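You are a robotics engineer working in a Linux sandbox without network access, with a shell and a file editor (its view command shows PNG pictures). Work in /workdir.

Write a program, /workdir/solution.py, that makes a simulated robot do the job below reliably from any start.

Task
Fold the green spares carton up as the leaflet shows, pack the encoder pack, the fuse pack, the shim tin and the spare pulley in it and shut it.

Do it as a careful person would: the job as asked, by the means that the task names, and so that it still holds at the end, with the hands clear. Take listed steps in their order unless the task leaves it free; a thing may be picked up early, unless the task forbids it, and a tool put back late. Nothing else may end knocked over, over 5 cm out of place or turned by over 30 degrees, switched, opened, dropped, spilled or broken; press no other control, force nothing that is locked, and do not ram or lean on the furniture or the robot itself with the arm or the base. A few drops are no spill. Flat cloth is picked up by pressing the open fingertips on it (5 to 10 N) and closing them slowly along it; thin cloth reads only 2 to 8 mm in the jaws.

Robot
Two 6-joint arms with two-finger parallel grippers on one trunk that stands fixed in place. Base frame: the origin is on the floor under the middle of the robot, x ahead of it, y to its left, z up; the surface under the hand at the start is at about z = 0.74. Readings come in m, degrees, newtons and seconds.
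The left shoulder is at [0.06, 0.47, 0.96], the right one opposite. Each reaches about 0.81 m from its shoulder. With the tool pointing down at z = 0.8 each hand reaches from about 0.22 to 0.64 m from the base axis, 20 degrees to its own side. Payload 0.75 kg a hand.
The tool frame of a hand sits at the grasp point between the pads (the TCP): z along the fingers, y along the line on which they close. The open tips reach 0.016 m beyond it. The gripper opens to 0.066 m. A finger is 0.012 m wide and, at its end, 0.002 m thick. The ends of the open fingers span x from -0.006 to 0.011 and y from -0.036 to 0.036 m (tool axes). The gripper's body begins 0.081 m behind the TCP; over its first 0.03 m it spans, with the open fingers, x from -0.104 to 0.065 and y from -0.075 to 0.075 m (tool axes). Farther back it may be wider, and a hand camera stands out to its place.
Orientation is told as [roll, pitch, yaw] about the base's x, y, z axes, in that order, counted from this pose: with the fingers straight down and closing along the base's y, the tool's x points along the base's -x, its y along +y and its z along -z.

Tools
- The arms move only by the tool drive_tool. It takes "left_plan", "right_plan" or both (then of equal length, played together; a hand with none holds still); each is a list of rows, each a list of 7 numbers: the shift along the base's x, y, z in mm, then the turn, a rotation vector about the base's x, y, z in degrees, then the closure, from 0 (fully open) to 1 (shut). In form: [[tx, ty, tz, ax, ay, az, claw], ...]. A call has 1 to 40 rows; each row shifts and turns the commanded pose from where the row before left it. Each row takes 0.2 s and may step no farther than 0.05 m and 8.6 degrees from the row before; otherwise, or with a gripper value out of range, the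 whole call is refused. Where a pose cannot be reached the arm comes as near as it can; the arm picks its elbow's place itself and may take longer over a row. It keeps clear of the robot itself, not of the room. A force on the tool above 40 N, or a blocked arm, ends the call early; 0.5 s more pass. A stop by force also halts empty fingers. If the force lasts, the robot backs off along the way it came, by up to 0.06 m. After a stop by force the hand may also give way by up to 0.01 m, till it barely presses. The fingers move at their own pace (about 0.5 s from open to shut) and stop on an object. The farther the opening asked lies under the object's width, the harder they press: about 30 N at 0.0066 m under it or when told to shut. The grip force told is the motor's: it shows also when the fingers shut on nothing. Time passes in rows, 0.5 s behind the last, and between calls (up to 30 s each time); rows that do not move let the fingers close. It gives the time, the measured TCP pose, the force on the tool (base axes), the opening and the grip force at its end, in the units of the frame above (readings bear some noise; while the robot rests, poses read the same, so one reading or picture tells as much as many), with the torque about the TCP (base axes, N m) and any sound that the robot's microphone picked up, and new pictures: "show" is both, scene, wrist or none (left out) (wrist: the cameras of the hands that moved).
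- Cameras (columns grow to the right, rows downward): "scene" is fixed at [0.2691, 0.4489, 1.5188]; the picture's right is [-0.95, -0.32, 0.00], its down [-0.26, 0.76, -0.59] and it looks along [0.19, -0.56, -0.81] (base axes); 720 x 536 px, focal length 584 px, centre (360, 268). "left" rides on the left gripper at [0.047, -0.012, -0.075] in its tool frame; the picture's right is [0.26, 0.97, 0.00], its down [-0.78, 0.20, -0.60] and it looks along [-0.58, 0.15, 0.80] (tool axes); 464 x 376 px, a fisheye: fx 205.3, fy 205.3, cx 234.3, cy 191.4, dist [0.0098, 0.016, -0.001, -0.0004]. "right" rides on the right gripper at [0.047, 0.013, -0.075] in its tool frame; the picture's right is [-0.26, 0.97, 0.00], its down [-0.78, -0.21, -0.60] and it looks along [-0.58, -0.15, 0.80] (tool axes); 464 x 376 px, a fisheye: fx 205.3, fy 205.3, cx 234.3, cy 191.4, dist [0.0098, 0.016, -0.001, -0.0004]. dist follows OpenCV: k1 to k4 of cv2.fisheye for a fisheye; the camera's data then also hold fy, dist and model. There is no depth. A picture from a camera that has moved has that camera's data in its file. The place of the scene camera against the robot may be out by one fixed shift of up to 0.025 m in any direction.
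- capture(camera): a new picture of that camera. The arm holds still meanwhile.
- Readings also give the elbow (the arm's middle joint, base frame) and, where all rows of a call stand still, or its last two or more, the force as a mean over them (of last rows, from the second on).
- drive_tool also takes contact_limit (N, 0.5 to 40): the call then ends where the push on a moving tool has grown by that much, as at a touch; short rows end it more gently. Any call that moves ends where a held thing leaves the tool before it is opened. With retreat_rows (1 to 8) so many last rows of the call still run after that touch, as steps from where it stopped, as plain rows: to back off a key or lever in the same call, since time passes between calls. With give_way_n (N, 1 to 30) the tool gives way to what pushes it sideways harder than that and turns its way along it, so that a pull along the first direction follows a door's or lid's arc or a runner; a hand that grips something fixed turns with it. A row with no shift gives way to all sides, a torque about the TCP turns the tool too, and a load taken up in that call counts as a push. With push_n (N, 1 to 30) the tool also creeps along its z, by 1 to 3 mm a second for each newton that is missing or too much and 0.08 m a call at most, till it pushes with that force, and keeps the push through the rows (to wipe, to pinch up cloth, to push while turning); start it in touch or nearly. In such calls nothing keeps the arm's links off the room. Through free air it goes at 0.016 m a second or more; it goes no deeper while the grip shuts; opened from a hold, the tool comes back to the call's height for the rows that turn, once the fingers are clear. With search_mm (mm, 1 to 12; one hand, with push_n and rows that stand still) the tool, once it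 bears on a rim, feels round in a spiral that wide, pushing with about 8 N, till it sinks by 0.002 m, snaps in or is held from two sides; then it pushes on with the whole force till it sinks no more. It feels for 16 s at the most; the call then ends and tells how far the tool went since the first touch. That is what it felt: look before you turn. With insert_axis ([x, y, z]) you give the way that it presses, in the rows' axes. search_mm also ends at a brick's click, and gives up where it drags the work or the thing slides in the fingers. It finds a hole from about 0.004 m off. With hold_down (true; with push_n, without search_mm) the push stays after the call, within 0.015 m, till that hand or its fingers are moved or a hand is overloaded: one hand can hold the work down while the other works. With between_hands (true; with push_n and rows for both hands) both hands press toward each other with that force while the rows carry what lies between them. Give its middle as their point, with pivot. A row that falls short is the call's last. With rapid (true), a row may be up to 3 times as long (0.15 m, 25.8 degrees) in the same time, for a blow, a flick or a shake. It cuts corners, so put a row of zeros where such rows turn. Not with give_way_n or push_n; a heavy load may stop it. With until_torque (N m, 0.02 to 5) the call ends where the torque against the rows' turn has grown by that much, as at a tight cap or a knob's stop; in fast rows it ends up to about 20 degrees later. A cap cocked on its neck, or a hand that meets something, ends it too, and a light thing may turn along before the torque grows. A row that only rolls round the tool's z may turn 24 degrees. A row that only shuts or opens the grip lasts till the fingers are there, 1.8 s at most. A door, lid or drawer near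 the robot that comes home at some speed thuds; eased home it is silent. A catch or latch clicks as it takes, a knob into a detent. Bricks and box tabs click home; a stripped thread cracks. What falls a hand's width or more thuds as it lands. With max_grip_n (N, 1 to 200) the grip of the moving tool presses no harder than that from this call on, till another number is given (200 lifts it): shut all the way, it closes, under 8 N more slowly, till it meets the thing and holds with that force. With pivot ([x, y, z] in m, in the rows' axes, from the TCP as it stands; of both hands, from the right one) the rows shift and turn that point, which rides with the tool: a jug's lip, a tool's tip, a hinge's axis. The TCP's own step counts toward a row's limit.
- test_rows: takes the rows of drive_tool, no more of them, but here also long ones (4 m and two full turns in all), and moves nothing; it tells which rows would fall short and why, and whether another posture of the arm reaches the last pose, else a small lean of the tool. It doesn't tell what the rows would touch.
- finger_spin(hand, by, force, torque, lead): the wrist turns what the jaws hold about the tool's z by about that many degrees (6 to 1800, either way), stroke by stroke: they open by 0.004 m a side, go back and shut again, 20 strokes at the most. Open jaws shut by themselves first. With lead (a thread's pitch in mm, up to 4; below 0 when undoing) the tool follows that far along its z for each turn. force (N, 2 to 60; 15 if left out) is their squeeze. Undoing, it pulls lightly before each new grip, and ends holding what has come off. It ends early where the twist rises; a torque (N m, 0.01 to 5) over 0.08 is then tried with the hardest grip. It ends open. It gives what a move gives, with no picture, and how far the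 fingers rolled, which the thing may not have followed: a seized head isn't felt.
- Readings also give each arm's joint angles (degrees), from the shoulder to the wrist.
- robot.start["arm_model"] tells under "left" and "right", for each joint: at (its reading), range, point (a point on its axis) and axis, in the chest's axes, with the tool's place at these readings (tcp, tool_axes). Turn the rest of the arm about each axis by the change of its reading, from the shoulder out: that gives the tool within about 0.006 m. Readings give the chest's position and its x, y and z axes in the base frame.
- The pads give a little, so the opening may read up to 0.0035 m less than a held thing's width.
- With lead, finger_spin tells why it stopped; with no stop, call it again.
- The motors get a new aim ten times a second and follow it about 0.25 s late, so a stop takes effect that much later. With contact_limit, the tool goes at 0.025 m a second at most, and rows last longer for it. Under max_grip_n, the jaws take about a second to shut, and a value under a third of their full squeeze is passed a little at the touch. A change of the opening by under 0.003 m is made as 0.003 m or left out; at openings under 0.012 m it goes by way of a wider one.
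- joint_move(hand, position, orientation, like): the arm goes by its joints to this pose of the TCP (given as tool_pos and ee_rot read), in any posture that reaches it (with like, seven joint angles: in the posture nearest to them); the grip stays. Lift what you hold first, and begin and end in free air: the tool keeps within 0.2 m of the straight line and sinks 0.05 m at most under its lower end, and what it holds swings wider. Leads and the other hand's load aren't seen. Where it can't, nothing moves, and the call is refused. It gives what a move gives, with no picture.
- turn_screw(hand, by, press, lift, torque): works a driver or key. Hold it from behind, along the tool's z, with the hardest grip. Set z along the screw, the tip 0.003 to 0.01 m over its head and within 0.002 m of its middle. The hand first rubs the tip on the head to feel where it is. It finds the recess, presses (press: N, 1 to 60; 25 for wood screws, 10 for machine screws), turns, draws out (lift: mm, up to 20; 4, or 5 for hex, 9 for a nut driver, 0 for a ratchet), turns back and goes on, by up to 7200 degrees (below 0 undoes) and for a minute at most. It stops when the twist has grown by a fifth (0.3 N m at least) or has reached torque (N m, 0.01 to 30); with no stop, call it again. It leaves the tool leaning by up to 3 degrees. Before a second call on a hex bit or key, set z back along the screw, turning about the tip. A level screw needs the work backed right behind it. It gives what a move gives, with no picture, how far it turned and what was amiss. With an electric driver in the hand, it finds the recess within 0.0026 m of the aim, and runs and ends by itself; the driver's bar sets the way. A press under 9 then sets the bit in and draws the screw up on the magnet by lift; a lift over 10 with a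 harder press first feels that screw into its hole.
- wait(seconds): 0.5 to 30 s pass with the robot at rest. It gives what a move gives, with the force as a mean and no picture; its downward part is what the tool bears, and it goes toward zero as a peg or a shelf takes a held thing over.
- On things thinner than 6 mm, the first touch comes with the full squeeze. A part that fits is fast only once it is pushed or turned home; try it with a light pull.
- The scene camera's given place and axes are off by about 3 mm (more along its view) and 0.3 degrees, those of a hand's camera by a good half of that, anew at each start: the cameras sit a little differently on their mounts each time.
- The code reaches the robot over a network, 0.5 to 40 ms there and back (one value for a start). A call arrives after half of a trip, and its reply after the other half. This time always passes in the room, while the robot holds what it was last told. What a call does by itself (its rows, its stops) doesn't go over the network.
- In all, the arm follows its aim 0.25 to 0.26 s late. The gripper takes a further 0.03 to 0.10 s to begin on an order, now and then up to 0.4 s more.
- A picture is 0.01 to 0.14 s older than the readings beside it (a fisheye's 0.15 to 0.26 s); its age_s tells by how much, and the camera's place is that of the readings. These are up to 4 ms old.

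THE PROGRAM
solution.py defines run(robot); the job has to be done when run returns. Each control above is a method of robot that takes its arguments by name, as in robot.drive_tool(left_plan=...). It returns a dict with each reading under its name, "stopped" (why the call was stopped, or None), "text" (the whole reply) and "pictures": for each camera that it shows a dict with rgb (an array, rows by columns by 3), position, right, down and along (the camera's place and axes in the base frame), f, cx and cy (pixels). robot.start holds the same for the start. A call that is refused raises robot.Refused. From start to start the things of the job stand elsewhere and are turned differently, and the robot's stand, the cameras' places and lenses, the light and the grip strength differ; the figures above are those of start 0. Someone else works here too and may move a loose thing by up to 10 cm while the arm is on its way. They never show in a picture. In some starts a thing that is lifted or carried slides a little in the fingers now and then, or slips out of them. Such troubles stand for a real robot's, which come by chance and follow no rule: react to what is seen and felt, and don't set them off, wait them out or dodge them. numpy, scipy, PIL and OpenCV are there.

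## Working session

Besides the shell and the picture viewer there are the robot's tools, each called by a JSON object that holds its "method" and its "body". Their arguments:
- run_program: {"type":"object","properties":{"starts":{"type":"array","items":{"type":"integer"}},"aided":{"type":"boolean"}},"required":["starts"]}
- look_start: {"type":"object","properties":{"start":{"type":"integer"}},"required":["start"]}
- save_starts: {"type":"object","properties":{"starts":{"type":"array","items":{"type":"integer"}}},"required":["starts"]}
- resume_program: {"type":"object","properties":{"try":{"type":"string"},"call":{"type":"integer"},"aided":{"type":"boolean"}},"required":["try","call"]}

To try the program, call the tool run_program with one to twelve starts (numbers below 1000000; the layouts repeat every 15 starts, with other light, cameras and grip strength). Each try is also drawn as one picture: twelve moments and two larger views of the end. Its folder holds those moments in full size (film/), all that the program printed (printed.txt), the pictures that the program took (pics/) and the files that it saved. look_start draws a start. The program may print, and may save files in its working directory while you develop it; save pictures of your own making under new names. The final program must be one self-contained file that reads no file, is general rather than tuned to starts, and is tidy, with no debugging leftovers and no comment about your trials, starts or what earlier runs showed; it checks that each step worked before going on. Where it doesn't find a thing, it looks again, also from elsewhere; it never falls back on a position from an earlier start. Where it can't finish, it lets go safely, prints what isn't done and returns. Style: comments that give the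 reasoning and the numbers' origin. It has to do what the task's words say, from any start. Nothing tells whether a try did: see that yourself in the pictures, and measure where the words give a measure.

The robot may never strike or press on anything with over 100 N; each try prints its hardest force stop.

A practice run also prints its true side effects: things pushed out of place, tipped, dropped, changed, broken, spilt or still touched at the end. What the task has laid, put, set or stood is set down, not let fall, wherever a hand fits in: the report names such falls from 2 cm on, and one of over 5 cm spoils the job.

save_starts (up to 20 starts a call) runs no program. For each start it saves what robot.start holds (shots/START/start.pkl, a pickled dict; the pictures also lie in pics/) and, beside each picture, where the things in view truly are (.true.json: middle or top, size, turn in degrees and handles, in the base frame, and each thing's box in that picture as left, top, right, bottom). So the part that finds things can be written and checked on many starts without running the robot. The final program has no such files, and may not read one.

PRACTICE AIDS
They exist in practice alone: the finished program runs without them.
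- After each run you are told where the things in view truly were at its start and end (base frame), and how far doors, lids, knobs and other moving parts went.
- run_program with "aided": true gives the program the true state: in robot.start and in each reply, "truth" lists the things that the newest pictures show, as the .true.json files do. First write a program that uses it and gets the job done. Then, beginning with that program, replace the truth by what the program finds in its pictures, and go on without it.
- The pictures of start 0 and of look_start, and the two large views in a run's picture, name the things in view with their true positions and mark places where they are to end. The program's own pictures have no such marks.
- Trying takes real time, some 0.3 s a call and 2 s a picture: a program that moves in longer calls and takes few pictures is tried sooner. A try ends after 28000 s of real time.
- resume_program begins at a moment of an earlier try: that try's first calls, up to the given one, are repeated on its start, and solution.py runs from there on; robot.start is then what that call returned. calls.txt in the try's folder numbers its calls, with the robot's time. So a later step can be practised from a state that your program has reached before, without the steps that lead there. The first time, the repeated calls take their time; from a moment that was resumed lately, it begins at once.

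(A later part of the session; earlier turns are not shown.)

```bash
cd /workdir; cat dev/vis1.py
```

```text
import numpy as np, cv2
from scipy.spatial.transform import Rotation as Rot
def rv(R): return np.degrees(Rot.from_matrix(R).as_rotvec())
def vr(v):
    v=np.radians(np.array(v,float)); a=np.linalg.norm(v)
    if a<1e-12: return np.eye(3)
    x,y,z=v/a; K=np.array([[0,-z,y],[z,0,-x],[-y,x,0]])
    return np.eye(3)+np.sin(a)*K+(1-np.cos(a))*K@K
def rx(a): return vr([a,0,0])
def ry(a): return vr([0,a,0])
def rz(a): return vr([0,0,a])
def sind(a): return np.sin(np.radians(a))
def cosd(a): return np.cos(np.radians(a))
def mir(p): return [(u,-v) for u,v in p][::-1]
def sym(p): return p+mir(p)
side=[(-58.2,91.5),(58.2,91.5),(58.2,135.3),(-58.2,135.3)]
fe=[(-58.2,94.6),(-58.2,133.3),(-95,133.3),(-114.2,124.3),(-114.2,94.6)]
be=[(58.2,94.6),(108.2,94.6),(108.2,124.3),(90,133.3),(58.2,133.3)]
wing=[(110.5,87.3),(210.9,87.3),(197.3,123.5),(149.5,123.5),(135,116.2),(122,107.3),(114,98.3)]
PAN={'base':(None,None,None,sym([(-61.5,91.5),(61.5,91.5)])),
'ls':('base',(0,91.5),(1,0),side),'rs':('base',(0,-91.5),(-1,0),mir(side)),
'lfe':('ls',(-58.2,0),(0,1),fe),'rfe':('rs',(-58.2,0),(0,1),mir(fe)),
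'lbe':('ls',(58.2,0),(0,-1),be),'rbe':('rs',(58.2,0),(0,-1),mir(be)),
'fw':('base',(-61.5,0),(0,1),sym([(-104.5,93),(-61.5,93)])),
'wt':('fw',(-104.5,0),(0,1),sym([(-111.4,89.3),(-104.5,89.3)])),
'iw':('wt',(-111.4,0),(0,1),sym([(-152.8,32),(-156.1,34),(-156.1,68),(-152.8,70),(-152.8,87.7),(-111.4,89.3)])),
'bw':('base',(61.5,0),(0,-1),sym([(61.5,91.8),(104.8,91.8)])),
'l':('bw',(104.8,0),(0,-1),sym([(104.8,88.7),(218,88.7)])),
'llw':('l',(0,87.3),(1,0),wing),'rlw':('l',(0,-87.3),(-1,0),mir(wing)),
'tf':('l',(218,0),(0,-1),sym([(218,83.2),(252.8,72)]))}
NAMES=list(PAN); IDX={n:i for i,n in enumerate(NAMES)}
def frames(ang):
    out={'base':(np.eye(3),np.zeros(3))}
    for n in NAMES[1:]:
        par,h,ax,_=PAN[n]; R,t=out[par]; h=np.r_[h,1.5]; Q=vr(np.r_[ax,0]*ang[n]); out[n]=(R@Q,t+R@(h-Q@h))
    return np.array([out[n][0] for n in NAMES]),np.array([out[n][1] for n in NAMES])
def project(p,P):
    d=P-p['position']*1000; x,y,z=d@p['right'],d@p['down'],d@p['along']
    if p.get('model')=='fisheye':
        r=np.hypot(x,y)+1e-9; t=np.arctan2(r,z); k=p['dist']; t2=np.minimum(t*t,3)
        s=t*(1+t2*(k[0]+t2*(k[1]+t2*(k[2]+t2*k[3]))))/r
    else: s=1/np.maximum(z,1)
    return np.stack([x*s*p['f']+p['cx'],y*s*p['f']+p['cy']],-1)
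def moved(p,x,about=None):
    R=vr(x[3:]); q=dict(p); c=p['position']*1000; about=c if about is None else about
    q['position']=(about+R@(c-about)+x[:3])/1000
    for k in ('right','down','along'): q[k]=R@p[k]
    return q
def blank():
    lab=np.full((600,900),-1,'i2')
    for n in NAMES[::-1]:
        m=np.zeros(lab.shape,'u1'); cv2.fillPoly(m,[np.round((np.array(PAN[n][3])+[180,150])*32).astype('i4')],1,shift=4); lab[m>0]=IDX[n]
    P,N,I=[],[],[]
    for n in NAMES:
        poly=np.array(PAN[n][3],float); nxt=np.roll(poly,-1,0); sg=np.sign(np.sum(poly[:,0]*nxt[:,1]-poly[:,1]*nxt[:,0]))
        for A,B in zip(poly,nxt):
            L=np.linalg.norm(B-A); t=(B-A)/L; nr=np.array([t[1],-t[0]])*sg
            for s in np.arange(2.5,L-2,3):
                q=A+t*s; k=np.round((q+nr*0.9+[180,150])*2).astype(int)
                if lab[k[1],k[0]]<0: P.append(q); N.append(nr); I.append(IDX[n])
    for v in np.r_[np.arange(35,68,3),-np.arange(35,68,3)]:
        P+=[(-57.7,v),(-53,v)]; N+=[(1,0),(-1,0)]; I+=[0,0]
    return lab,np.array(P,float),np.c_[N,np.zeros(len(N))],np.array(I)
LAB,EP,EN,EI=blank()
def cast(R,t,eye,P):
    """distance (as a share of eye->P) to the nearest panel on each ray, and that panel"""
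    best=np.full(len(P),np.inf); who=np.full(len(P),-1)
    for i in range(len(NAMES)):
        e=R[i].T@(eye-t[i]); d=(P-eye)@R[i]; d[:,2]+=1e-9
        for z in (0,3):
            s=(z-e[2])/d[:,2]; k=np.round((e[:2]+s[:,None]*d[:,:2]+[180,150])*2).clip(0,[899,599]).astype(int)
            hit=(s>0)&(s<best)&(LAB[k[:,1],k[:,0]]==i); best[hit]=s[hit]; who[hit]=i
    return best,who
def sample(im,xy): return cv2.remap(im,xy[...,0].astype('f4').reshape(len(xy),-1),xy[...,1].astype('f4').reshape(len(xy),-1),cv2.INTER_LINEAR).reshape(xy.shape[:-1])
class View:
    def __init__(s,pic,about=None,x=None,sig=(3,3,3,1.5,1.5,1.5)):
        s.pic=pic; s.about=about; s.x0=np.zeros(6) if x is None else np.array(x,float); s.x=s.x0.copy(); s.sig=np.array(sig,float)
        im=cv2.GaussianBlur(pic['rgb'].astype('f4'),(0,0),0.8); tot=im.sum(2)
        s.lin=im[...,1]-im[...,0]; s.green=s.lin/(tot+30)
        s.level=np.median(s.green[s.green>0.06]) if (s.green>0.06).sum()>200 else 0.15
        warm=(im[...,0]-im[...,2])/(tot+30); ref=np.percentile(tot,80)
        dark=((s.green<0.35*s.level)&(tot<0.55*ref)&(warm<0.13)).astype('u1')
        dark=cv2.morphologyEx(dark,cv2.MORPH_OPEN,np.ones((5,5),'u1'))
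        s.free=(1-cv2.dilate(dark,np.ones((7,7),'u1'))).astype('f4'); s.free[:3]=s.free[-3:]=0; s.free[:,:3]=s.free[:,-3:]=0
    def cam(s,x=None): return moved(s.pic,s.x if x is None else x,s.about)
class Carton:
    def __init__(s,pose,ang=None):
        s.pose=np.array(pose,float); s.ang=dict(ang or {n:0. for n in NAMES[1:]})
    def copy(s): return Carton(s.pose,s.ang)
    def world(s):
        R,t=frames(s.ang); Q=rz(s.pose[2]); return Q@R,t@Q.T+[s.pose[0],s.pose[1],740]
    def edges(s,v,only=None):
        R,t=s.world(); cam=v.cam(); eye=cam['position']*1000
        k=np.arange(len(EI)) if only is None else np.flatnonzero(np.isin(EI,only)); I=EI[k]
        up=np.einsum('ij,ij->i',R[:,:,2],eye-t)>1.5
        L=np.c_[EP[k],3.*up[I]]; P=np.einsum('nij,nj->ni',R[I],L)+t[I]; N=np.einsum('nij,nj->ni',R[I],EN[k]); Z=R[I][:,:,2]*np.where(up[I],1,-1)[:,None]
        a=project(cam,P); tg=project(cam,P+np.cross(N,Z))-a; ln=np.linalg.norm(tg,axis=1)+1e-9; n=np.c_[tg[:,1],-tg[:,0]]/ln[:,None]
        face=((a-project(cam,P-N))*n).sum(1); n*=np.sign(face)[:,None]; cut=((project(cam,P-3*Z)-a)*n).sum(1)
        px=np.linalg.norm(P-eye,axis=1)/cam['f']
        d,_=cast(R,t,eye,P-1.2*N); side=np.cross(np.cross(N,Z),P-eye); side*=(np.sign((side*N).sum(1))/np.linalg.norm(side,axis=1))[:,None]
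        _,behind=cast(R,t,eye,P+side*(1.5*px+0.5)[:,None])
        ok=((1-d)*px*cam['f']<2)&(abs(face)*px>0.12)&((behind<0)|(cut>1.0))&(sample(v.free,a)>0.99)
        return dict(L=L[ok],I=I[ok],a=a[ok],n=n[ok],w=np.minimum(ln[ok]*1.5,1),k=k[ok])
    def score(s,v,only=None,tol=2):
        e=s.edges(v,only)
        if not len(e['I']): return e,np.zeros(0)
        return e,response(v,e,tol)[0].max(1)
def response(v,e,rg):
    o=np.arange(-rg-2,rg+2.01,0.5); S=e['a'][:,None]+e['n'][:,None]*o[None,:,None]
    G=sample(v.green,S); D=sample(v.lin,S); F=sample(v.free,S)
    drop=(G[:,:-8]-G[:,8:])/v.level
    ok=(G[:,:-8]>0.5*v.level)&(F[:,4:-4]>0.99)
    return np.clip(drop*1.5,0,1)*ok,(D[:,2:-6]-D[:,6:-2])*ok*(drop>0.3),o[4:-4]
def family(n): return [IDX[n]]+[i for m in NAMES[1:] if PAN[m][0]==n for i in family(m)]
def scan(c,views,n,span,step=3):
    best=None; a0=c.ang[n]; out=[]
    for a in np.arange(span[0],span[1]+.1,step):
        c.ang[n]=a; tot=0
        for v in views:
            e,r=c.score(v,family(n)); tot+=((r-0.4)*e['w']).sum()
        out.append((tot,a))
    c.ang[n]=max(out)[1] if max(out)[0]>2 else a0
    return out
def refine(c,views,sig,psig=(5,5,2),ranges=(16,10,6,4,3,2),skip=(),c0=None):
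    c0=c0 or c.copy(); free=list(sig); nf=len(free)
    S=np.r_[psig,[sig[n] for n in free],np.concatenate([v.sig for v in views])]
    def get(c,xs): return np.r_[c.pose,[c.ang[n] for n in free],np.concatenate(xs)]
    def put(z):
        c.pose=z[:3].copy(); c.ang.update(zip(free,z[3:3+nf]))
        for j,v in enumerate(views): v.x=z[3+nf+6*j:9+nf+6*j].copy()
    z0=get(c0,[v.x0 for v in views]); z=get(c,[v.x for v in views]); only=[i for i in range(len(NAMES)) if i not in skip]
    for rg in ranges:
        M=[]
        for v in views:
            e=c.edges(v,only)
            if len(e['I'])==0: M.append(None); continue
            _,D,o=response(v,e,rg); D=D*np.exp(-0.5*(o/(rg+1))**2) if rg>4 else D
            k=D.argmax(1); i=np.arange(len(k)); good=(D[i,k]>4)&(k>0)&(k<D.shape[1]-1); k=k.clip(1,D.shape[1]-2)
            y0,y1,y2=D[i,k-1],D[i,k],D[i,k+1]; d=o[k]+0.5*np.clip(0.5*(y0-y2)/np.minimum(y0-2*y1+y2,-1e-3),-.5,.5)
            e['tgt']=e['a']+e['n']*d[:,None]; e['good']=good; M.append(e)
        def res(z):
            put(z); R,t=c.world()
            return np.concatenate([np.zeros(0)]+[((e['tgt']-project(v.cam(),np.einsum('nij,nj->ni',R[e['I']],e['L'])+t[e['I']]))*e['n']).sum(1) for v,e in zip(views,M) if e])
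        w0=np.concatenate([np.zeros(0)]+[e['good']*e['w'] for e in M if e]); r=res(z)
        J=np.stack([(r-res(z+0.01*d))/0.01 for d in np.eye(len(z))],1)
        for it in range(4):
            w=w0/(1+(r/(0.3*rg))**2)**(1+(it>1))/max(1,0.25*rg)**2/2
            H=J.T@(J*w[:,None])+np.diag(S**-2.); z=z+np.linalg.solve(H,J.T@(w*r)-(z-z0)/S**2); r=res(z)
    return dict(zip(free,np.sqrt(np.diag(np.linalg.inv(H)))[3:3+nf])),M,r,w0
def draw(c,v,M=None,k=2):
    im=cv2.resize((255*(v.pic['rgb']/255.)**.7*(0.6+0.4*v.free[...,None])).astype('u1'),None,fx=k,fy=k,interpolation=cv2.INTER_CUBIC)
    e,r=c.score(v)
    for a,x in zip(e['a'],r): cv2.circle(im,tuple(np.round((a+.5)*k-.5).astype(int).tolist()),1,(0,0,255) if x>0.5 else (255,0,0),-1)
    return im
```

```bash
cd /workdir; cat dev/lib2.py
```

```text
import numpy as np, pickle, cv2
from scipy.spatial.transform import Rotation as Rot
np.set_printoptions(precision=1,suppress=True,linewidth=200)
OUT=[]
def log(*a): OUT.append(' '.join(str(x) for x in a))
R0=np.diag([-1.,1,-1])
SH={'left':np.array([60.,470,960]),'right':np.array([60.,-470,960])}
SG={'left':-1,'right':1}
def fk(h,q):
    g=SG[h]; A=rz(g*q[0]); B=A@ry(q[1]); C=B@ry(q[2]); R=C@rz(g*q[3])@ry(q[4])@rz(g*q[5])
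    return SH[h]+B@[60,0,300]+C@[0,0,300]+R@[0,0,200],R
def ik(h,p,R,near=None):
    g=SG[h]; w=np.array(p)-R@[0,0,200]-SH[h]
    a=np.arctan2(w[1],w[0]); r=np.hypot(w[0],w[1]); d=np.linalg.norm(w); L1=np.hypot(60,300); L2=300
    c=(d*d-L1*L1-L2*L2)/(2*L1*L2); e=np.arccos(np.clip(c,-1,1)); o=np.arctan2(60,300)
    q2=np.arctan2(r,w[2])-np.arctan2(L2*np.sin(e),L1+L2*np.cos(e))-o; q3=e+o
    M=(rz(np.degrees(a))@ry(np.degrees(q2+q3))).T@R
    q5=np.arccos(np.clip(M[2,2],-1,1)); q4=np.arctan2(M[1,2],M[0,2]); q6=np.arctan2(M[2,1],-M[2,0])
    q=np.degrees([g*a,q2,q3,g*q4,q5,g*q6])
    if near is not None:
        alt=q*[1,1,1,1,-1,1]+[0,0,0,180,0,180]
        q,alt=[near+(x-near+180)%360-180 for x in (q,alt)]
        if abs(alt-near).sum()<abs(q-near).sum(): q=alt
    return q
def jq(r,h): return np.array(r[h+'_joint angles'])[[0,1,3,4,5,6]]
DELTA=np.array([.13,.65,.42,.15,.25,.1])
KP=np.array([67,270,210,40,110,10.])
class Arm:
    def __init__(s,b,h):
        s.b=b; s.h=h; s.cmd=b.pose(h); s.des=b.pose(h); s.claw=float(np.clip(1-b.last[h+'_width']/0.066,0,1))
        s.bias=np.zeros(6); s.dirn=np.zeros(6); s.tip=np.array([0,0,16.]); s.err=np.zeros(3); s.Rerr=np.eye(3); s.q=jq(b.last,h); s.F=np.zeros(3)
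    def tcp(s,p,R):
        Rw=s.b.RC@R@R0; return s.b.W(p)-Rw@s.tip-s.err, s.Rerr.T@Rw
    def at(s,pose=None):
        p,R=pose or s.b.pose(s.h); R=s.Rerr@R
        return s.b.L(p+s.err+R@s.tip), s.b.RC.T@R@R0.T
    def plan(s,way,step,turn):
        p,R=s.at(s.des); c=s.claw; F=s.F; path=[]
        for w in way:
            if isinstance(w,int): path+=[(p,R,c,F)]*w; continue
            P=p if w[0] is None else np.array(w[0],float); Q=R if len(w)<2 or w[1] is None else w[1]
            if len(w)>2 and w[2] is not None: c=w[2]
            G=np.array(w[3],float) if len(w)>3 else np.zeros(3)
            a=rv(Q@R.T); n=max(1,int(np.ceil(max(np.linalg.norm(P-p)/step,np.linalg.norm(a)/turn,np.linalg.norm(G-F)/5)-1e-6)))
            path+=[(p+(P-p)*k/n,vr(a*k/n)@R,c,F+(G-F)*k/n) for k in range(1,n+1)]; p,R,F=P,Q,G
        out=[]; q=ik(s.h,*s.des,near=s.q); d=s.dirn.copy(); cp,cR=s.cmd
        for p,R,c,F in path:
            des=s.tcp(p,R); q2=ik(s.h,*des,near=q); d=np.clip(d+(q2-q)/0.1,-1,1); q=q2
            if q[2]<14: log('!! reach',s.h,p)
            Fw=s.b.RC@F; dq=np.degrees(jac(s.h,q).T@np.r_[Fw,np.cross(des[1]@s.tip/1000,Fw)]/KP)
            P,Q=fk(s.h,q-s.bias+DELTA*d+dq)
            k=max(np.linalg.norm(P-cp)/48,np.linalg.norm(rv(Q@cR.T))/8.4)
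            if k>1: P,Q=cp+(P-cp)/k,vr(rv(Q@cR.T)/k)@cR
            out.append(([float(x) for x in np.r_[P-cp,rv(Q@cR.T),c]],des,(P,Q),d,q,F)); cp,cR=P,Q
        return out
class Bot:
    def __init__(s,robot):
        s.r=robot; s.last=robot.start; s.log=[]; s.T={}; s.D=[]; s.held=None; s.J=np.zeros(3); s.hat=None; s.g=1
        s.take(robot.start); s.A={h:Arm(s,h) for h in SH}
    def take(s,r):
        if 'left_tool_pos' in r: s.last=r
        s.new=set()
        for t in r.get('truth') or []:
            n=t['name'].replace('green spares carton','c'); s.T[n]=t; s.new.add(n)
        return r
    def pose(s,h):
        return np.array(s.last[h+'_tool_pos'])*1000, Rot.from_euler('xyz',s.last[h+'_ee_rot'],degrees=True).as_matrix()@R0
    def frame(s):
        c=np.array(s.T['c']['centre'])*1000; a=s.T['c']['yaw']+90
        s.C=np.array([c[0],c[1],740.]); s.RC=rz(a); s.yaw=a
    def W(s,p): return s.C+s.RC@np.array(p,float)
    def L(s,p): return s.RC.T@(np.array(p,float)-s.C)
    def go(s,left=None,right=None,step=25,turn=6,tag='',free=False,**kw):
        P={h:s.A[h].plan(w,step,turn) for h,w in (('left',left),('right',right)) if w}
        n=max(len(v) for v in P.values())
        for h in P: P[h]+=[([0]*6+[P[h][-1][0][6]],)+P[h][-1][1:]]*(n-len(P[h]))
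        s.check(P,tag)
        for i in range(0,n,40):
            r=s.take(s.r.drive_tool(**{h+'_plan':[row[0] for row in v[i:i+40]] for h,v in P.items()},**kw))
            for h,v in P.items():
                a=s.A[h]; row,a.des,a.cmd,a.dirn,a.q,a.F=v[i:i+40][-1]; a.claw=row[6]
                if r['stopped']: a.cmd=a.des=s.pose(h); a.q=jq(r,h)
                s.D.append(dict(h=h,tag=tag,free=free,qc=ik(h,*a.cmd,near=a.q),qd=a.q,q=ik(h,*s.pose(h),near=a.q),d=a.dirn,F=r[h+'_force'],M=r[h+'_moment'],stop=r['stopped']))
            if r['stopped']:
                for h,a in s.A.items(): a.cmd=a.des=s.pose(h); a.q=jq(r,h); a.F=np.zeros(3)
                break
        s.say(tag,P.keys(),r)
        if free and not r['stopped']:
            for h in P: a=s.A[h]; e=ik(h,*s.pose(h),near=a.q)-a.q; a.bias=a.bias+0.5*np.clip(e,-1,1)*(abs(e).max()<4)
        return r
    def check(s,P,tag):
        from scipy.spatial import cKDTree
        n=len(next(iter(P.values()))); worst={}
        c=Carton([*s.C[:2],s.yaw],s.angles()); Rc,tc=c.world(); tree=cKDTree(np.einsum('nij,nj->ni',Rc[CI],CP)+tc[CI])
        for k in range(n):
            W={}
            for h,a in s.A.items():
                (p,R),cl=(P[h][k][1],P[h][k][0][6]) if h in P else (a.des,a.claw)
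                G=hand(66*(1-cl)); W[h]=p+a.err+G@(a.Rerr@R).T; X=W[h]; body=G[:,2]<-66
                d={'table':X[body,2].min()-740-8,'platform':np.maximum(X[:,0]-175,X[:,2]-832).min(),'carton':tree.query(X[body])[0].min()}
                for m,x in d.items(): worst[h+' '+m]=min(worst.get(h+' '+m,99),x)
            worst['hands']=min(worst.get('hands',99),cKDTree(W['left']).query(W['right'])[0].min()-5)
        bad={m:round(x) for m,x in worst.items() if x<10}
        if bad: log('!! near',tag,bad)
    def side(s,g):
        s.g=g; s.N='left' if g>0 else 'right'; s.Fh='right' if g>0 else 'left'
    def tip(s,near=None,far=None):
        for h,t in ((s.N,near),(s.Fh,far)):
            if t is not None: s.A[h].tip=np.array(t,float)*[1,s.g,1]
    def at(s,h):
        return s.A[h].at()[0]*[1,s.g,1]
    def mv(s,near=None,far=None,**kw):
        M=np.diag([1.,s.g,1])
        def m(way):
            if not way: return None
            out=[]
            for w in way:
                if isinstance(w,int): out.append(w); continue
                w=list(w)+[None]*(3-len(w))
                out.append(tuple([None if w[0] is None else M@np.array(w[0],float),None if w[1] is None else M@w[1]@M,w[2]]+([M@np.array(w[3],float)] if len(w)>3 else [])))
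            return out
        return s.go(**{s.N:m(near),s.Fh:m(far)},**kw)
    def say(s,tag,hs,r):
        t=f"[{r['t']:.1f}] {tag}"
        for h in hs:
            a=s.A[h]; p,R=a.at(); pd,Rd=a.at(a.des)
            t+=f" {h[0].upper()} p{p} e{p-pd} F{(s.RC.T@np.array(r[h+'_force'])).round()} w{r[h+'_width']*1000:.0f}/{r[h+'_gripper_force']:.0f}"
        extra=[l for l in r['text'].split('\n') if not l.startswith(('t:','left_','right_','chest','left joints allow','right joints allow'))]
        if tag or r['stopped']: log(t,*[e[:90] for e in extra if not e.startswith('stops so')])
    def snap(s,cams=('scene',),tag=''):
        new=set()
        for c in cams:
            r=s.take(s.r.capture(camera=c)); new|=s.new
            s.log.append(dict(tag=tag,cam=c,pic=r['pictures'][c],truth=r.get('truth'),read={k:v for k,v in s.last.items() if k not in('pictures','truth','text','arm_model')}))
        s.new=new; s.state(f'#{len(s.log)-1} '+tag); return r['pictures'][c]
    def state(s,tag=''):
        t=s.T['c']
        log('   >>',tag,'c',s.L(np.array(t['centre'])*1000),round(t['yaw']+90-s.yaw),'tilt',t['tilt'],'' if 'c' in s.new else '(old)',' '.join(f"{''.join(w[0] for w in n.split()[1:])}={v['now']:.0f}" for n,v in s.T.items() if 'moves' in v and n in s.new and abs(v['now'])>=0.5))
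    def angles(s):
        ang={n:0. for n in NAMES[1:]}
        ang.update({''.join(w[0] for w in n.split()[1:]):v['now'] for n,v in s.T.items() if 'moves' in v and n.startswith('c ')}); return ang
    def ang(s,n):
        if n[0]=='N': n=s.N[0]+n[1:]
        if n[0]=='F': n=s.Fh[0]+n[1:]
        return s.angles()[n]
    def calib(s,h):
        s.r.wait(seconds=0.7); p=s.snap([h],'calib'); tp=s.pose(h)[0]; s.frame()
        v=View(p,tp,sig=(4,4,4,2,2,2)); ang=s.angles(); c=Carton([*s.C[:2],s.yaw],ang)
        sd,M,r,w=refine(c,[v],{n:3 for n in ang if abs(ang[n])>3},psig=(.3,.3,.3),ranges=(20,14,10,6,4,3,2))
        a=s.A[h]; a.err=v.x[:3]; a.Rerr=vr(v.x[3:]); log('   calib',h,v.x,(w>0).sum(),'/',len(w))
    def stiff(s,h):
        a=s.A[h]; p,R=fk(h,a.q); J=jac(h,a.q); Jp=J[:3]+np.cross(J[3:].T,R@a.tip/1000).T; M=np.diag([1,s.g,1])@s.RC.T
        return M@np.linalg.inv(Jp@np.diag(1/KP)@Jp.T)@M.T/1000
    def servo(s,way,I=None,tag='',back=0.5,gain=0.6,lim=9,snap=False,mask=(1,1,1),**kw):
        I=np.zeros(3) if I is None else I
        for i,(p,R,c,F) in enumerate(way):
            F=np.array(F,float); far=None
            if s.held is not None:
                hp,hF=s.held; far=[(hp,None,None,hF+s.J-back*(F+I)*[1,1,0])]
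            for _ in range(3):
                r=s.mv(near=[(p,R,c,F+I)],far=far,tag=f'{tag}{i} I{I.round()}',**kw)
                if 'left the tool' not in (r['stopped'] or ''): break
            if r['stopped']: raise RuntimeError(r['stopped'])
            I=I+gain*(s.stiff(s.N)@((p-s.at(s.N))*mask))*mask; I=np.clip(I,-lim,lim)
            if far: s.J[:2]=np.clip(s.J[:2]+0.5*s.stiff(s.Fh)[:2,:2]@(s.hat-s.at(s.Fh))[:2],-8,8)
            if snap: s.snap([s.N] if snap is True else snap,f'{tag}{i}')
        return I
    def mark(s,name):
        s.take(s.r.wait(seconds=0.5))
        st=dict(x=(s.held,s.J,s.hat,s.g),C=s.C,RC=s.RC,yaw=s.yaw,T=s.T,A={h:{k:v for k,v in a.__dict__.items() if k!='b'} for h,a in s.A.items()})
        pickle.dump(st,open(f'mark_{name}.pkl','wb')); log('MARK',name,s.last['t'])
    def load(s,run,name):
        import glob
        st=pickle.load(open(glob.glob(f'/workdir/runs/{run}*')[0]+f'/mark_{name}.pkl','rb'))
        s.held,s.J,s.hat,g=st['x']; s.side(g); s.C,s.RC,s.yaw,s.T=st['C'],st['RC'],st['yaw'],st['T']
        for h in SH: s.A[h].__dict__.update(st['A'][h])
    def save(s):
        pickle.dump(s.log,open('log.pkl','wb')); pickle.dump(s.D,open('D.pkl','wb')); open('out.txt','w').write('\n'.join(OUT)+'\n')
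def run(robot):
    b=Bot(robot)
    if robot.start['t']<0.01: b.frame()
    try: main(b)
    except RuntimeError as e: log('FAIL',e)
    finally: b.save()
def jac(h,q):
    p,R=fk(h,q); J=np.zeros((6,6))
    for j in range(6):
        p2,R2=fk(h,q+np.eye(6)[j]*0.01); J[:3,j]=(p2-p)/1000/np.radians(0.01); J[3:,j]=rv(R2@R.T)/0.01
    return J

def box(x,y,z,d=8):
    return np.stack(np.meshgrid(*[np.linspace(a,b,int((b-a)/d)+2) for a,b in (x,y,z)]),-1).reshape(-1,3)
BODY=np.vstack([box((-15,25),(-75,75),(-105,-78),12),box((-105,-60),(-22,22),(-140,-90),14),box((-60,-15),(-15,15),(-135,-105),14),box((35,66),(-28,28),(-105,-72),12),box((-30,35),(-36,36),(-215,-105),18)])
def hand(w):
    F=[(x,g*(w/2+y),16-d) for d in np.arange(0,80,6) for x in np.linspace(-4-.275*d,8+.275*d,3) for y in (.07*d,2+min(.424*d,30)) for g in (1,-1)]
    return np.vstack([F,BODY])
_y,_x=np.nonzero(LAB[::8,::8]>=0); CI=LAB[::8,::8][_y,_x]; CP=np.c_[_x*4.-180,_y*4.-150,np.full(len(_x),1.5)]
```

```bash
cd /workdir; cat dev/steps.py
```

```text
def V(*a): return np.array(a,float)
def arc(a,r,u=0,v0=91.5): return V(u,v0+r*cosd(a),1.5+r*sind(a))
def tan(a): return V(0,-sind(a),cosd(a))
def rad(a): return V(0,cosd(a),sind(a))
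def radial(b,h):
    d=b.pose(h)[0]-SH[h]; d[2]=0; return np.diag([1,b.g,1])@b.RC.T@d/np.linalg.norm(d)
H=rx(30)@rz(-90); T=rx(-45); LOW=(2,33,16); MID=(2,0,16); Z=V(0,0,1)
def hold(b,u,v,f=13,R=H,claw=0,cal=True):
    b.tip(far=MID)
    b.mv(far=[((u,v-10,85),R,claw)],free=True)
    b.mv(far=[((u,v,30),)],free=True)
    if cal: b.calib(b.Fh)
    b.mv(far=[((u,v,12),)],free=True)
    b.mv(far=[((u,v,3),None,None,(0,0,-7)),1],step=5); z=b.at(b.Fh)[2]
    b.mv(far=[((u,v,z),None,None,(0,0,-f))],step=5,tag='hold')
    b.held=(V(u,v,z),V(0,0,-f)); b.hat=b.at(b.Fh); b.J=np.zeros(3)
def unhold(b,up=85):
    p=b.at(b.Fh); b.held=None
    b.mv(far=[(p,),(p+9*Z,)],step=2); b.mv(far=[(p+V(0,-10,up-3),)])
def lever(b):
    N=b.N; b.tip(near=LOW); b.mv(near=[((0,150,80),T,0)],free=True); b.mv(near=[((0,146,22),)],free=True); b.calib(N); a=b.A[N]; keep=a.err,a.Rerr
    b.mv(near=[((0,146,22),rx(-5))],free=True); b.calib(N)
    hold(b,0,-104,cal=True); P=V(0,135.3,0)
    b.mv(near=[(P+[0,4,5],),(P+[0,4,-1],None,None,(0,0,-1))],step=5,tag='land')
    d=radial(b,N); b.mv(near=[(P,None,None,-6*rad(0)+1.2*d-[0,0,2]),1],step=4,tag='push')
    way=lambda a:(arc(a,226.8,0,-91.5),None,None,-6*rad(a)+1.2*d+tan(a))
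    b.mv(near=[way(a) for a in (0,.5,1,2,3,5,8,12,16,20,24,28)],step=8,tag='up'); b.r.wait(seconds=4)
    b.mv(near=[way(a) for a in (24,20,16,12)],step=12,tag='down')
    b.mv(near=[(way(12)[0],),(arc(12,245,0,-91.5),),((0,155,25),T)],step=12,tag='off'); a.err,a.Rerr=keep; b.mv(near=[((0,146,15),)],free=True); b.snap([N],'off')
    b.mv(near=[((0,140,5),),((0,123,4),)],step=8,tag='under')
    way=lambda a:(arc(a,214,0,-91.5),None,None,tan(a))
    b.mv(near=[way(a) for a in (10,20,30,36,42)],step=15,tag='up'); b.snap([N],'up'); b.r.wait(seconds=5)
    b.mv(near=[way(a) for a in (30,20,10)]+[((0,123,2),)],step=15,tag='down')
    unhold(b,60); b.snap([N],'free')
def fold_side(b,under):
    N=b.N; hold(b,0,-15,cal=under)
    if under:
        b.tip(near=LOW); b.mv(near=[((0,150,80),T,0)],free=True); b.mv(near=[((0,146,22),)],free=True); b.calib(N)
        b.mv(near=[((0,141,6),),((0,139,2),),((0,125,3),)],step=6,tag='under')
    b.mv(near=[(arc(a,32),None,None,5*tan(a)) for a in np.linspace(15,110,7)],step=10,tag='up')
    b.servo([(arc(a,31),None,None,5*tan(a)) for a in (120,128,130)],tag='fold'); b.snap([N],'fold')
    b.r.wait(seconds=12)
    b.mv(near=[(arc(a,33),) for a in np.arange(120,50,-15)]+[((0,120,30),),((0,125,80),)],step=10,tag=f'back'); b.snap([N],f'back')
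def ear(b,e,phi=104,dwell=9,y0=0,ymax=95):
    """e=-1 front, +1 back"""
    N=b.N; w=28; c=1-w/66; b.tip(near=(1,w/2*cosd(y0),16)); r=42 if e<0 else 37
    def way(f,F=0,off=0,z=12):
        al=V(e*cosd(f),-sind(f),0); t=V(-e*sind(f),-cosd(f),0); y=min(0.7*f,ymax)
        return (V(e*58.2,92.5,z)+r*al-t*(1.5+9*sind(f-y)+off),rz(y0-e*y),c,F*t)
    b.mv(near=[way(0,off=12,z=75)],free=True); b.mv(near=[way(0,off=12,z=55)],free=True); b.calib(N)
    b.mv(near=[way(0,off=12),way(0,1)],step=12,tag='down')
    b.mv(near=[way(f,2) for f in np.arange(10,phi-5,15)],step=10,turn=8,tag='sweep')
    b.servo([way(phi,2)]*2,tag='ear'); b.snap([N],'ear'); b.r.wait(seconds=dwell)
    b.mv(near=[way(f) for f in np.arange(phi-15,65,-15)]+[way(60,off=8),way(60,off=8,z=70)],step=12,turn=8,tag='back'); b.snap([N],'back')
def chk(b,n,lo):
    if b.ang(n)<lo: raise RuntimeError(n)
def away(b): b.mv(near=[((0,130,100),T,0)])
def part1(b):
    b.side(-1); lever(b); fold_side(b,False); chk(b,'rs',60); unhold(b)
    b.mv(far=[((0,-150,90),rx(45),0)])
    b.side(1); fold_side(b,True); b.mark('sides')
    part2(b)
def part2(b):
    ear(b,-1); away(b); unhold(b); b.mv(far=[((0,-130,100),rx(45),0)])
    b.side(-1); hold(b,10,-35); ear(b,-1); away(b); unhold(b); b.mv(far=[((0,-130,100),rx(45),0)]); b.snap(['scene']); b.mark('ears')
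def roll_up(b,tip,R,d):
    """far hand pinches its side wall and rolls the carton up; the near finger goes to tip from direction d"""
    N,Fh=b.N,b.Fh; b.tip(near=LOW,far=MID); s=b.ang('Fs')
    b.mv(near=[(tip+25*d+75*Z,R,0)],free=True); b.mv(near=[(tip+25*d+20*Z,)],free=True); b.calib(N)
    def grip(up,r=24,c=1):
        Q=ry(up/4.2); return (V(200,0,0)+Q@V(-235,-91.5-r*cosd(s),1.5+r*sind(s)),Q@rx(90-s+min(up/3,6)),c)
    b.mv(far=[grip(0,95,.5)],free=True); b.mv(far=[grip(0,60,.5)],free=True); b.calib(Fh)
    b.mv(far=[grip(0,c=.5),grip(0),3],step=15,tag='pinch')
    b.mv(far=[grip(28)],step=10,tag='lift'); b.snap([N],'lift')
    b.mv(near=[(tip+25*d+4*Z,),(tip,)],step=10,tag='under')
    b.mv(far=[grip(2),grip(2,c=.5),2,grip(0,80,.5)],step=12,tag='free'); b.snap([N],'free')
def front_up(b):
    N=b.N; R=rx(-48); roll_up(b,V(-140,72,4),R,V(0,1,0)); hold(b,60,-25,f=15)
    def way(a,F=4.5,r=72): return (V(-61.5-r*cosd(a)-1.5*sind(a)-12,72,1.5+r*sind(a)-1.5*cosd(a)-12),None,None,F*V(sind(a),0,cosd(a)))
    b.mv(near=[way(a) for a in (20,30,45,60)],step=10,tag='up'); b.snap([N],'up')
    b.servo([way(a) for a in (75,86,88)],tag='fw'); b.snap([N],'fw'); b.r.wait(seconds=9)
    b.mv(near=[way(a,0) for a in (80,65,50,42)]+[(way(42)[0]+V(0,35,20),)],step=12,tag='back'); b.snap([N,'scene'],'back')
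def dirn(a): return V(-cosd(a),0,sind(a))
def chain(a,wt,t,r,v): return V(-61.5,v,1.5)+43*dirn(a)+6.9*dirn(a+wt)+r*dirn(a+t)
def pair(A,B,F=(0,0,0),lean=0):
    """fingertips at A and B (tool y from A to B)"""
    y=np.array(B,float)-A; w=np.linalg.norm(y); y/=w; z=ry(lean)@Z; z=z-y*(y@z); z/=np.linalg.norm(z)
    return ((np.array(A,float)+B)/2,np.c_[np.cross(y,z),y,z],1-min(w,66)/66,np.array(F,float))
def hold_side(b,u=15,f=15):
    b.tip(far=(1,0,16)); way=lambda z,out,F=0:pair(V(u,out,z+8),V(u,-43,z),(0,0,-F),lean=12)
    b.mv(far=[way(85,-108.5)],free=True); b.mv(far=[way(50,-108.5)],free=True); b.calib(b.Fh)
    b.mv(far=[way(12,-108.5)],free=True); b.mv(far=[way(3,-108.5,7),1],step=5); z=b.at(b.Fh)[2]-4
    b.mv(far=[way(z,-108.5,f)],step=5,tag='hold'); w=way(z,-94,f); F=w[3]+V(0,1,0)
    b.mv(far=[w[:3]+(F,),2],step=3,tag='side'); b.snap([b.Fh],'side')
    b.held=(w[0],F); b.hat=b.at(b.Fh); b.J=np.zeros(3)
def unhold_side(b):
    p=b.at(b.Fh); b.held=None
    b.mv(far=[(p+V(0,-8,0),None,0),(p+V(0,-8,9),)],step=3); b.mv(far=[(p+V(0,-12,85),),(p+V(0,-70,100),)])
def roll_over(b,v=58):
    N=b.N; b.tip(near=(1,0,16)); a0=b.ang('fw')
    def rise(a,F,off=0):
        A=V(-61.5,v,1.5)+94.7*dirn(a)-V(9+off,0,16); return pair(A,A+V(8,46,-46),F*dirn(a+90))
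    def roll(t,F,out,dz,Fv=0,T=0,du=8):
        n=dirn(t); A=chain(90,min(t,88),t,29,v)+1.5*n-V(5*(t<90)+max(0,20-t)*.25-4*(t>90),0,0)
        return pair(A,V(A[0]+du,out,A[2]-dz),-F*n+T*dirn(90+t)-V(0,Fv,0))
    w=rise(a0,0,8); b.mv(near=[(w[0]+V(0,30,30),)+w[1:]],free=True); b.calib(N); b.mv(near=[w],free=True)
    b.mv(near=[rise(a,4*(a-a0)/(90-a0)) for a in np.linspace(a0,85,4)],step=12,tag='rise')
    I=b.servo([rise(90,5),roll(5,7,104,46),roll(18,8,104,45),roll(30,9,102,44)],tag='roll'); b.snap([N],'roll')
    I=b.servo([roll(35,9,93,42,2),roll(50,9,93,37,2)],I,mask=(1,0,1),tag='roll'); b.snap([N],'roll')
    I=b.servo([roll(65,9,93,30,2),roll(80,9,93,22,2,du=3),roll(92,11,93,17,2,du=0)],I,mask=(1,0,1),tag='roll'); b.snap([N],'roll')
    I=b.servo([roll(105,12,93,12,2,2,du=0),roll(118,12,93,8,2,4,du=0)],I,mask=(1,0,1),tag='roll'); b.snap([N,b.Fh],'roll')
    b.mark('hooked'); pinch(b,I,v)
def pinch(b,I,v):
    N=b.N
    def at(t,yaw,w,F,T,r=35):
        n=dirn(t); A=chain(90,95,t,r,v)+1.5*n; return pair(A,A+w*V(-sind(yaw),cosd(yaw),0),-F*n+T*dirn(90+t))
    I=b.servo([at(120,y,w,6,3) for y,w in ((10,50),(30,56),(50,58),(70,58),(90,48))],I*[1,0,1],tag='turn',step=12); b.snap([N],'turn')
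    def down(z,w,F): return (V(-63+w/2,v,z),rz(90),1-w/66,V(4,0,-F))
    I=b.servo([down(*k) for k in ((26,40,7),(20,38,8),(14,38,8),(9,38,6),(5,38,3),(5,38,2))],I*[0,0,1],mask=(0,0,1),tag='down'); b.snap([N],'down'); b.mark('down'); shut(b,I,v)
def shut(b,I,v):
    N=b.N; R=rz(90); p=b.at(N); p=V(p[0]-14,v,5)
    b.mv(near=[(p,R,1,V(0,0,0)+I),4],tag='shut',max_grip_n=200); b.snap([N],'shut')
    p=b.at(b.Fh); b.held=None; b.mv(far=[(p+V(0,-8,0),None,0),(p+V(0,-8,9),)],step=3); b.mv(far=[(p+V(0,-12,85),)]); b.snap([N],'loose'); b.frame()
    b.tip(far=(2,0,16)); Q=rx(20); b.mv(far=[((-56,-60,75),Q,1)],free=True); b.calib(b.Fh); b.mv(far=[((-56,-60,55),Q,1)],free=True,tag='above')
    for F in (5,12,20,28):
        b.mv(far=[((-56,-60,46),Q,1,(0,0,-F)),1],tag='press'); b.snap([N],'press')
    b.mv(near=[(None,R,.7),3],tag='open'); b.snap([N],'open')
    b.mv(far=[((-56,-60,46),),((-56,-80,100),)],tag='off')
    b.mv(near=[(b.at(N)+80*Z,)],tag='open'); b.snap([N,'scene'],'open')
def part3(b):
    b.side(1); front_up(b); b.mark('front'); chk(b,'fw',45); part4(b)
def part4(b):
    unhold(b,60); hold_side(b); b.mark('held'); roll_over(b); b.mark('locked')
def pframe(n,**a):
    R,t=frames({**{k:0. for k in NAMES[1:]},**a}); return R[IDX[n]],t[IDX[n]]
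_d=np.arange(0,70,1.5)
def finger(g): return np.array([(x,g*y,d) for d in _d for x in (-7-.275*d,0,5+.275*d) for y in (.07*d,2+min(.424*d,30))])
def contact(n,u,v,R,gs,over=(),**a):
    """fingertip place whose finger(s) just touch the outer face of panel n, tip over (u,v)"""
    Q,t=pframe(n,**a); P=np.vstack([finger(g) for g in gs])@R.T@Q+[u,v,0]
    k=np.round((P[:,:2]+[180,150])*2).clip(0,[899,599]).astype(int); m=np.isin(LAB[k[:,1],k[:,0]],[IDX[x] for x in (n,)+tuple(over)])
    return Q@V(u,v,-P[m,2].max())+t,Q[:,2]
def back_ear(b,phi=125):
    N=b.N; b.tip(near=(1,0,16)); R=rx(-15)
    def way(f,F=0,off=0,up=0):
        p,n=contact('lbe',58.2+34,91.5+27,R,(1,-1),ls=90,lbe=f); return (p-off*n+up*Z,R,1,F*n)
    b.mv(near=[way(0,off=10,up=60)],free=True); b.calib(N); b.mv(near=[way(0,off=10),way(0,1)],step=12,tag='down')
    b.mv(near=[way(f,1.5) for f in np.arange(10,phi-5,15)],step=10,tag='sweep')
    b.servo([way(phi,1.5)]*2,tag='ear'); b.snap([N],'ear'); b.r.wait(seconds=9)
    b.mv(near=[way(f) for f in np.arange(phi-15,65,-15)]+[way(65,off=5),way(65,off=5,up=60)],step=12,tag='back'); b.snap([N],'back')
def park(b,near=True,far=True):
    b.mv(near=near and [((0,150,130),T,0)],far=far and [((0,-150,130),rx(45),0)],step=40,turn=8)
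def carry(b,x=295):
    N,Fh=b.N,b.Fh; b.tip(near=LOW,far=(1,0,16)); R=rx(15)@rz(-90); du=x-b.C[0]
    b.mv(far=[((-58,-10,90),R,.45)],free=True); b.calib(Fh); b.mv(far=[((-58,-10,20),),(None,None,1),3],tag='pinch')
    b.mv(far=[((-58,-10,45),ry(-5)@R),((-58+du,-10,45),)],step=10,tag='carry'); b.snap([Fh],'carry')
    tip=V(232+du,58,4); b.mv(near=[(tip+V(0,50,80),rx(-48),0),(tip+V(0,45,10),)],free=True); b.mv(near=[(tip+V(0,40,0),),(tip,)],step=10,tag='under'); b.snap([N],'under')
    b.mv(far=[((-58+du,-10,20),R),(None,None,.45),3,((-58+du,-20,90),)],step=10,tag='down'); b.snap([N],'down'); b.frame()
def lid_up(b,top,u=232,v=58):
    N=b.N; R=rx(-48); b.tip(near=(1,33,16)); n='tf' if u>218 else 'l'
    def way(a,F): p,d=contact(n,u,v,R,(1,),bw=a); return (p,R,0,F*d/(u-61.5)*1000)
    b.mv(near=[way(a,.3) for a in np.arange(10,top-3,8)],step=12,tag='up'); b.servo([way(top,.3)]*2,tag='up'); b.snap([N],'up'); b.r.wait(seconds=9)
    b.mv(near=[way(a,0) for a in np.arange(top-8,.45*top,-8)],step=12,tag='down'); b.snap([N],'down'); return way
def pin(b,u=165,v=-35,f=13,R=H):
    a=b.ang('bw'); b.tip(far=MID); Q,t=pframe('l',bw=a); P=Q@V(u,v,3)+t; Ra=ry(-a)@R
    b.mv(far=[(P+V(0,-10,75),Ra,0)],free=True); b.mv(far=[(P+V(0,0,25),)],free=True); b.calib(b.Fh)
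    b.mv(far=[(pframe('l',bw=x)[0]@V(u,v,3)+pframe('l',bw=x)[1],ry(-x)@R,0,(0,0,-1)) for x in np.linspace(a,2,4)],step=8)
    b.mv(far=[((u,v,3),R,None,(0,0,-7)),1],step=5); z=b.at(b.Fh)[2]
    b.mv(far=[((u,v,z),None,None,(0,0,-f))],step=5,tag='pin'); b.held=(V(u,v,z),V(0,0,-f)); b.hat=b.at(b.Fh); b.J=np.zeros(3)
def unpin(b):
    p=b.at(b.Fh); b.held=None; b.mv(far=[(p,),(p+V(-1,0,15),),(p+V(-6,0,45),)],step=5); b.mv(far=[(p+V(-10,-10,120),)])
def fold_flap(b,n,u,v,R,M,r,top=130):
    N=b.N; b.tip(near=(1,33,16))
    def way(a,m): p,d=contact(n,u,v,R,(1,),**{n:a}); p[2]=max(p[2],2); return (p,R,0,m*d/r*1000)
    b.mv(near=[way(a,M) for a in np.arange(25,top-15,14)],step=10,tag='up')
    b.servo([way(a,M) for a in (top-12,top-3,top)],tag='fold'); b.snap([N],'fold'); b.r.wait(seconds=10)
    b.mv(near=[way(a,0) for a in np.arange(top-12,60,-14)],step=10,tag='back'); p=b.at(N); b.mv(near=[(p+V(0,25,20),),(p+V(0,60,70),)]); b.snap([N],'back')
def wing(b):
    N=b.N; b.tip(near=(1,33,16)); b.mv(near=[((172,150,80),T,0),((172,140,15),)],free=True); b.calib(N); b.mv(near=[((172,135,3),),((172,110,3),)],step=10,tag='under')
    pin(b); fold_flap(b,'llw',172,87.3+27,T,.15,27); unpin(b)
def part5(b):
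    b.side(1); b.frame(); b.mv(far=[((0,-100,110),)]); hold(b,0,-35); back_ear(b); unhold(b); park(b)
    b.side(-1); hold(b,0,-35); back_ear(b); unhold(b); park(b); b.mark('backears'); part6(b)
def part6(b):
    b.side(1); carry(b); hold(b,0,-35); lid_up(b,28); unhold(b); b.mark('floats'); part7(b)
def part7(b):
    b.tip(near=(1,33,16)); b.mv(near=[((243,58,20),),((243,58,2),)],step=12,tag='under'); pin(b); fold_flap(b,'tf',244,58,rx(-48),.25,26); unpin(b); b.mark('tuck')
    wing(b); park(b); b.side(-1); wing(b); park(b); b.snap(['scene']); b.mark('wings')
```

```bash
cd /workdir; for d in runs/02[458]* runs/03[3-8]*; do echo $d $(stat -c '%w | %y' $d/out.txt | cut -c12-19,50-57) $(stat -c '%w' $d | cut -c12-19) calls $(wc -l < $d/calls.txt) pics $(ls $d/pics | wc -l); done; ls -la --time-style=full-iso runs/038*; ls -la --time-style=full-iso runs/038*/pics | sed -n '4,8p;$p'; tail -3 runs/038*/calls.txt | cut -c1-200; cat dev/b.sh dev/o.sh dev/mont.py; nproc; free -g; df -h /workdir | tail -1
```

```text
runs/024_start13 13:04:2513:04:25 13:00:50 calls 106 pics 46
runs/025_start13 13:10:1713:10:17 13:06:39 calls 108 pics 16
runs/028_start13 13:19:5813:19:58 13:18:24 calls 163 pics 26
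runs/033_start13 13:45:2213:45:22 13:44:41 calls 167 pics 10
runs/034_start13 13:48:3313:48:33 13:47:16 calls 192 pics 24
runs/035_start13 13:51:2813:51:28 13:50:13 calls 198 pics 14
runs/036_start13 13:54:4513:54:45 13:53:33 calls 207 pics 22
runs/037_start13 13:58:2813:58:28 13:57:27 calls 213 pics 20
runs/038_start13 14:07:2714:07:27 14:02:21 calls 353 pics 54
total 16184
drwxr-xr-x  4 agent agent     4096 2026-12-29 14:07:43.472481225 +0000 .
drwxr-xr-x 39 agent agent     4096 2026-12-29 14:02:21.364469452 +0000 ..
-rw-r--r--  1 agent agent    45458 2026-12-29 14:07:27.124955031 +0000 D.pkl
-rw-r--r--  1 agent agent     7424 1970-01-01 00:00:00.000000000 +0000 calls.txt
drwxr-xr-x  2 agent agent     4096 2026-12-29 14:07:43.452481224 +0000 film
-rw-r--r--  1 agent agent  1526186 1970-01-01 00:00:00.000000000 +0000 film.png
-rw-r--r--  1 agent agent 14889611 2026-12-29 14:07:27.120480627 +0000 log.pkl
-rw-r--r--  1 agent agent     6568 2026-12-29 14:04:27.231085844 +0000 mark_backears.pkl
-rw-r--r--  1 agent agent     6828 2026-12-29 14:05:21.881645647 +0000 mark_floats.pkl
-rw-r--r--  1 agent agent     7034 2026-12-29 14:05:59.916079200 +0000 mark_tuck.pkl
-rw-r--r--  1 agent agent     6868 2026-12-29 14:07:27.106564413 +0000 mark_wings.pkl
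-rw-r--r--  1 agent agent     7788 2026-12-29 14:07:27.125226291 +0000 out.txt
drwxr-xr-x  2 agent agent     4096 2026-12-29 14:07:26.444729292 +0000 pics
-rw-r--r--  1 agent agent        0 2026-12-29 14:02:21.688270967 +0000 printed.txt
-rw-r--r--  1 agent agent    34256 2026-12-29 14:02:21.370666706 +0000 solution.py
-rw-r--r-- 1 agent agent    276 1970-01-01 00:00:00.000000000 +0000 262_right.json
-rw-r--r-- 1 agent agent 268582 1970-01-01 00:00:00.000000000 +0000 262_right.png
-rw-r--r-- 1 agent agent    274 1970-01-01 00:00:00.000000000 +0000 269_left.json
-rw-r--r-- 1 agent agent 267016 1970-01-01 00:00:00.000000000 +0000 269_left.png
-rw-r--r-- 1 agent agent    273 1970-01-01 00:00:00.000000000 +0000 274_left.json
-rw-r--r-- 1 agent agent 627623 1970-01-01 00:00:00.000000000 +0000 406_scene.png
351 554.7 s drive_tool
352 554.8 s capture
353 555.8 s wait
#!/bin/bash
cd /workdir; cat dev/vis1.py dev/lib2.py dev/steps.py > solution.py; if [ -f "dev/$1" ]; then cat dev/$1 >> solution.py; else echo -e "def main(b):\n    $1" >> solution.py; fi; python3 -m py_compile solution.py
#!/bin/bash
cd /workdir; d=$(ls -d runs/* | tail -1); echo $d; cat $d/out.txt | sed 's/\. / /g; s/\.\]/]/g; s/  */ /g; s/\[ /[/g; s/ \]/]/g; s/ tilt 0//' | tail -n +${1:-1} | grep -E "${2:-.}"
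grep -h MARK $d/out.txt | while read a n t; do echo -n "$n: "; grep " $(printf %.1f $t) s wait" $d/calls.txt | head -1; done
import sys,pickle,cv2,numpy as np,glob
# usage: mont.py run idx,idx,... [cols] [width] [gain]
run=sorted(glob.glob(f'/workdir/runs/{sys.argv[1]}*'))[-1]
L=pickle.load(open(run+'/log.pkl','rb'))
a=sys.argv[2]
idx=[i for i,e in enumerate(L) if a=='all' or e['cam']==a] if not a[0].isdigit() else [int(x) for x in a.split(',')]
cols=int(sys.argv[3]) if len(sys.argv)>3 else 3
W=int(sys.argv[4]) if len(sys.argv)>4 else 464
g=float(sys.argv[5]) if len(sys.argv)>5 else 0.7
ims=[]
for i in idx:
    e=L[i]; im=e['pic']['rgb']; im=(255*(im/255.)**g).astype('u1')
    if e['cam']=='scene' and e.get('crop',True) and e.get('truth'):
        c=[t for t in e['truth'] if t['name']=='green spares carton']
        if c:
            p=e['pic']; d=np.array(c[0]['centre'])+[0.03,0,0.03]-p['position']; z=d@p['along']
            x=d@p['right']/z*p['f']+p['cx']; y=d@p['down']/z*p['f']+p['cy']; h=0.23/z*p['f']
            im=cv2.warpAffine(im,np.array([[W/2/h,0,W/2-x*W/2/h],[0,W/2/h,W*.405-y*W/2/h]]),(W,int(W*.81)),flags=cv2.INTER_CUBIC)
    im=cv2.resize(im,(W,int(W*.81)),interpolation=cv2.INTER_CUBIC)
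    cv2.putText(im,f"{i} {e['tag']}",(4,16),0,0.55,(255,0,0),2); ims.append(im)
while len(ims)%cols: ims.append(0*ims[0])
cv2.imwrite('/tmp/m.png',np.vstack([np.hstack(ims[i:i+cols]) for i in range(0,len(ims),cols)])[:,:,::-1])
2
               total        used        free      shared  buff/cache   available
Mem:               3           0           3           0           0           3
Swap:              0           0           0
/dev/vda        252G  2.2G   80G   3% /
```

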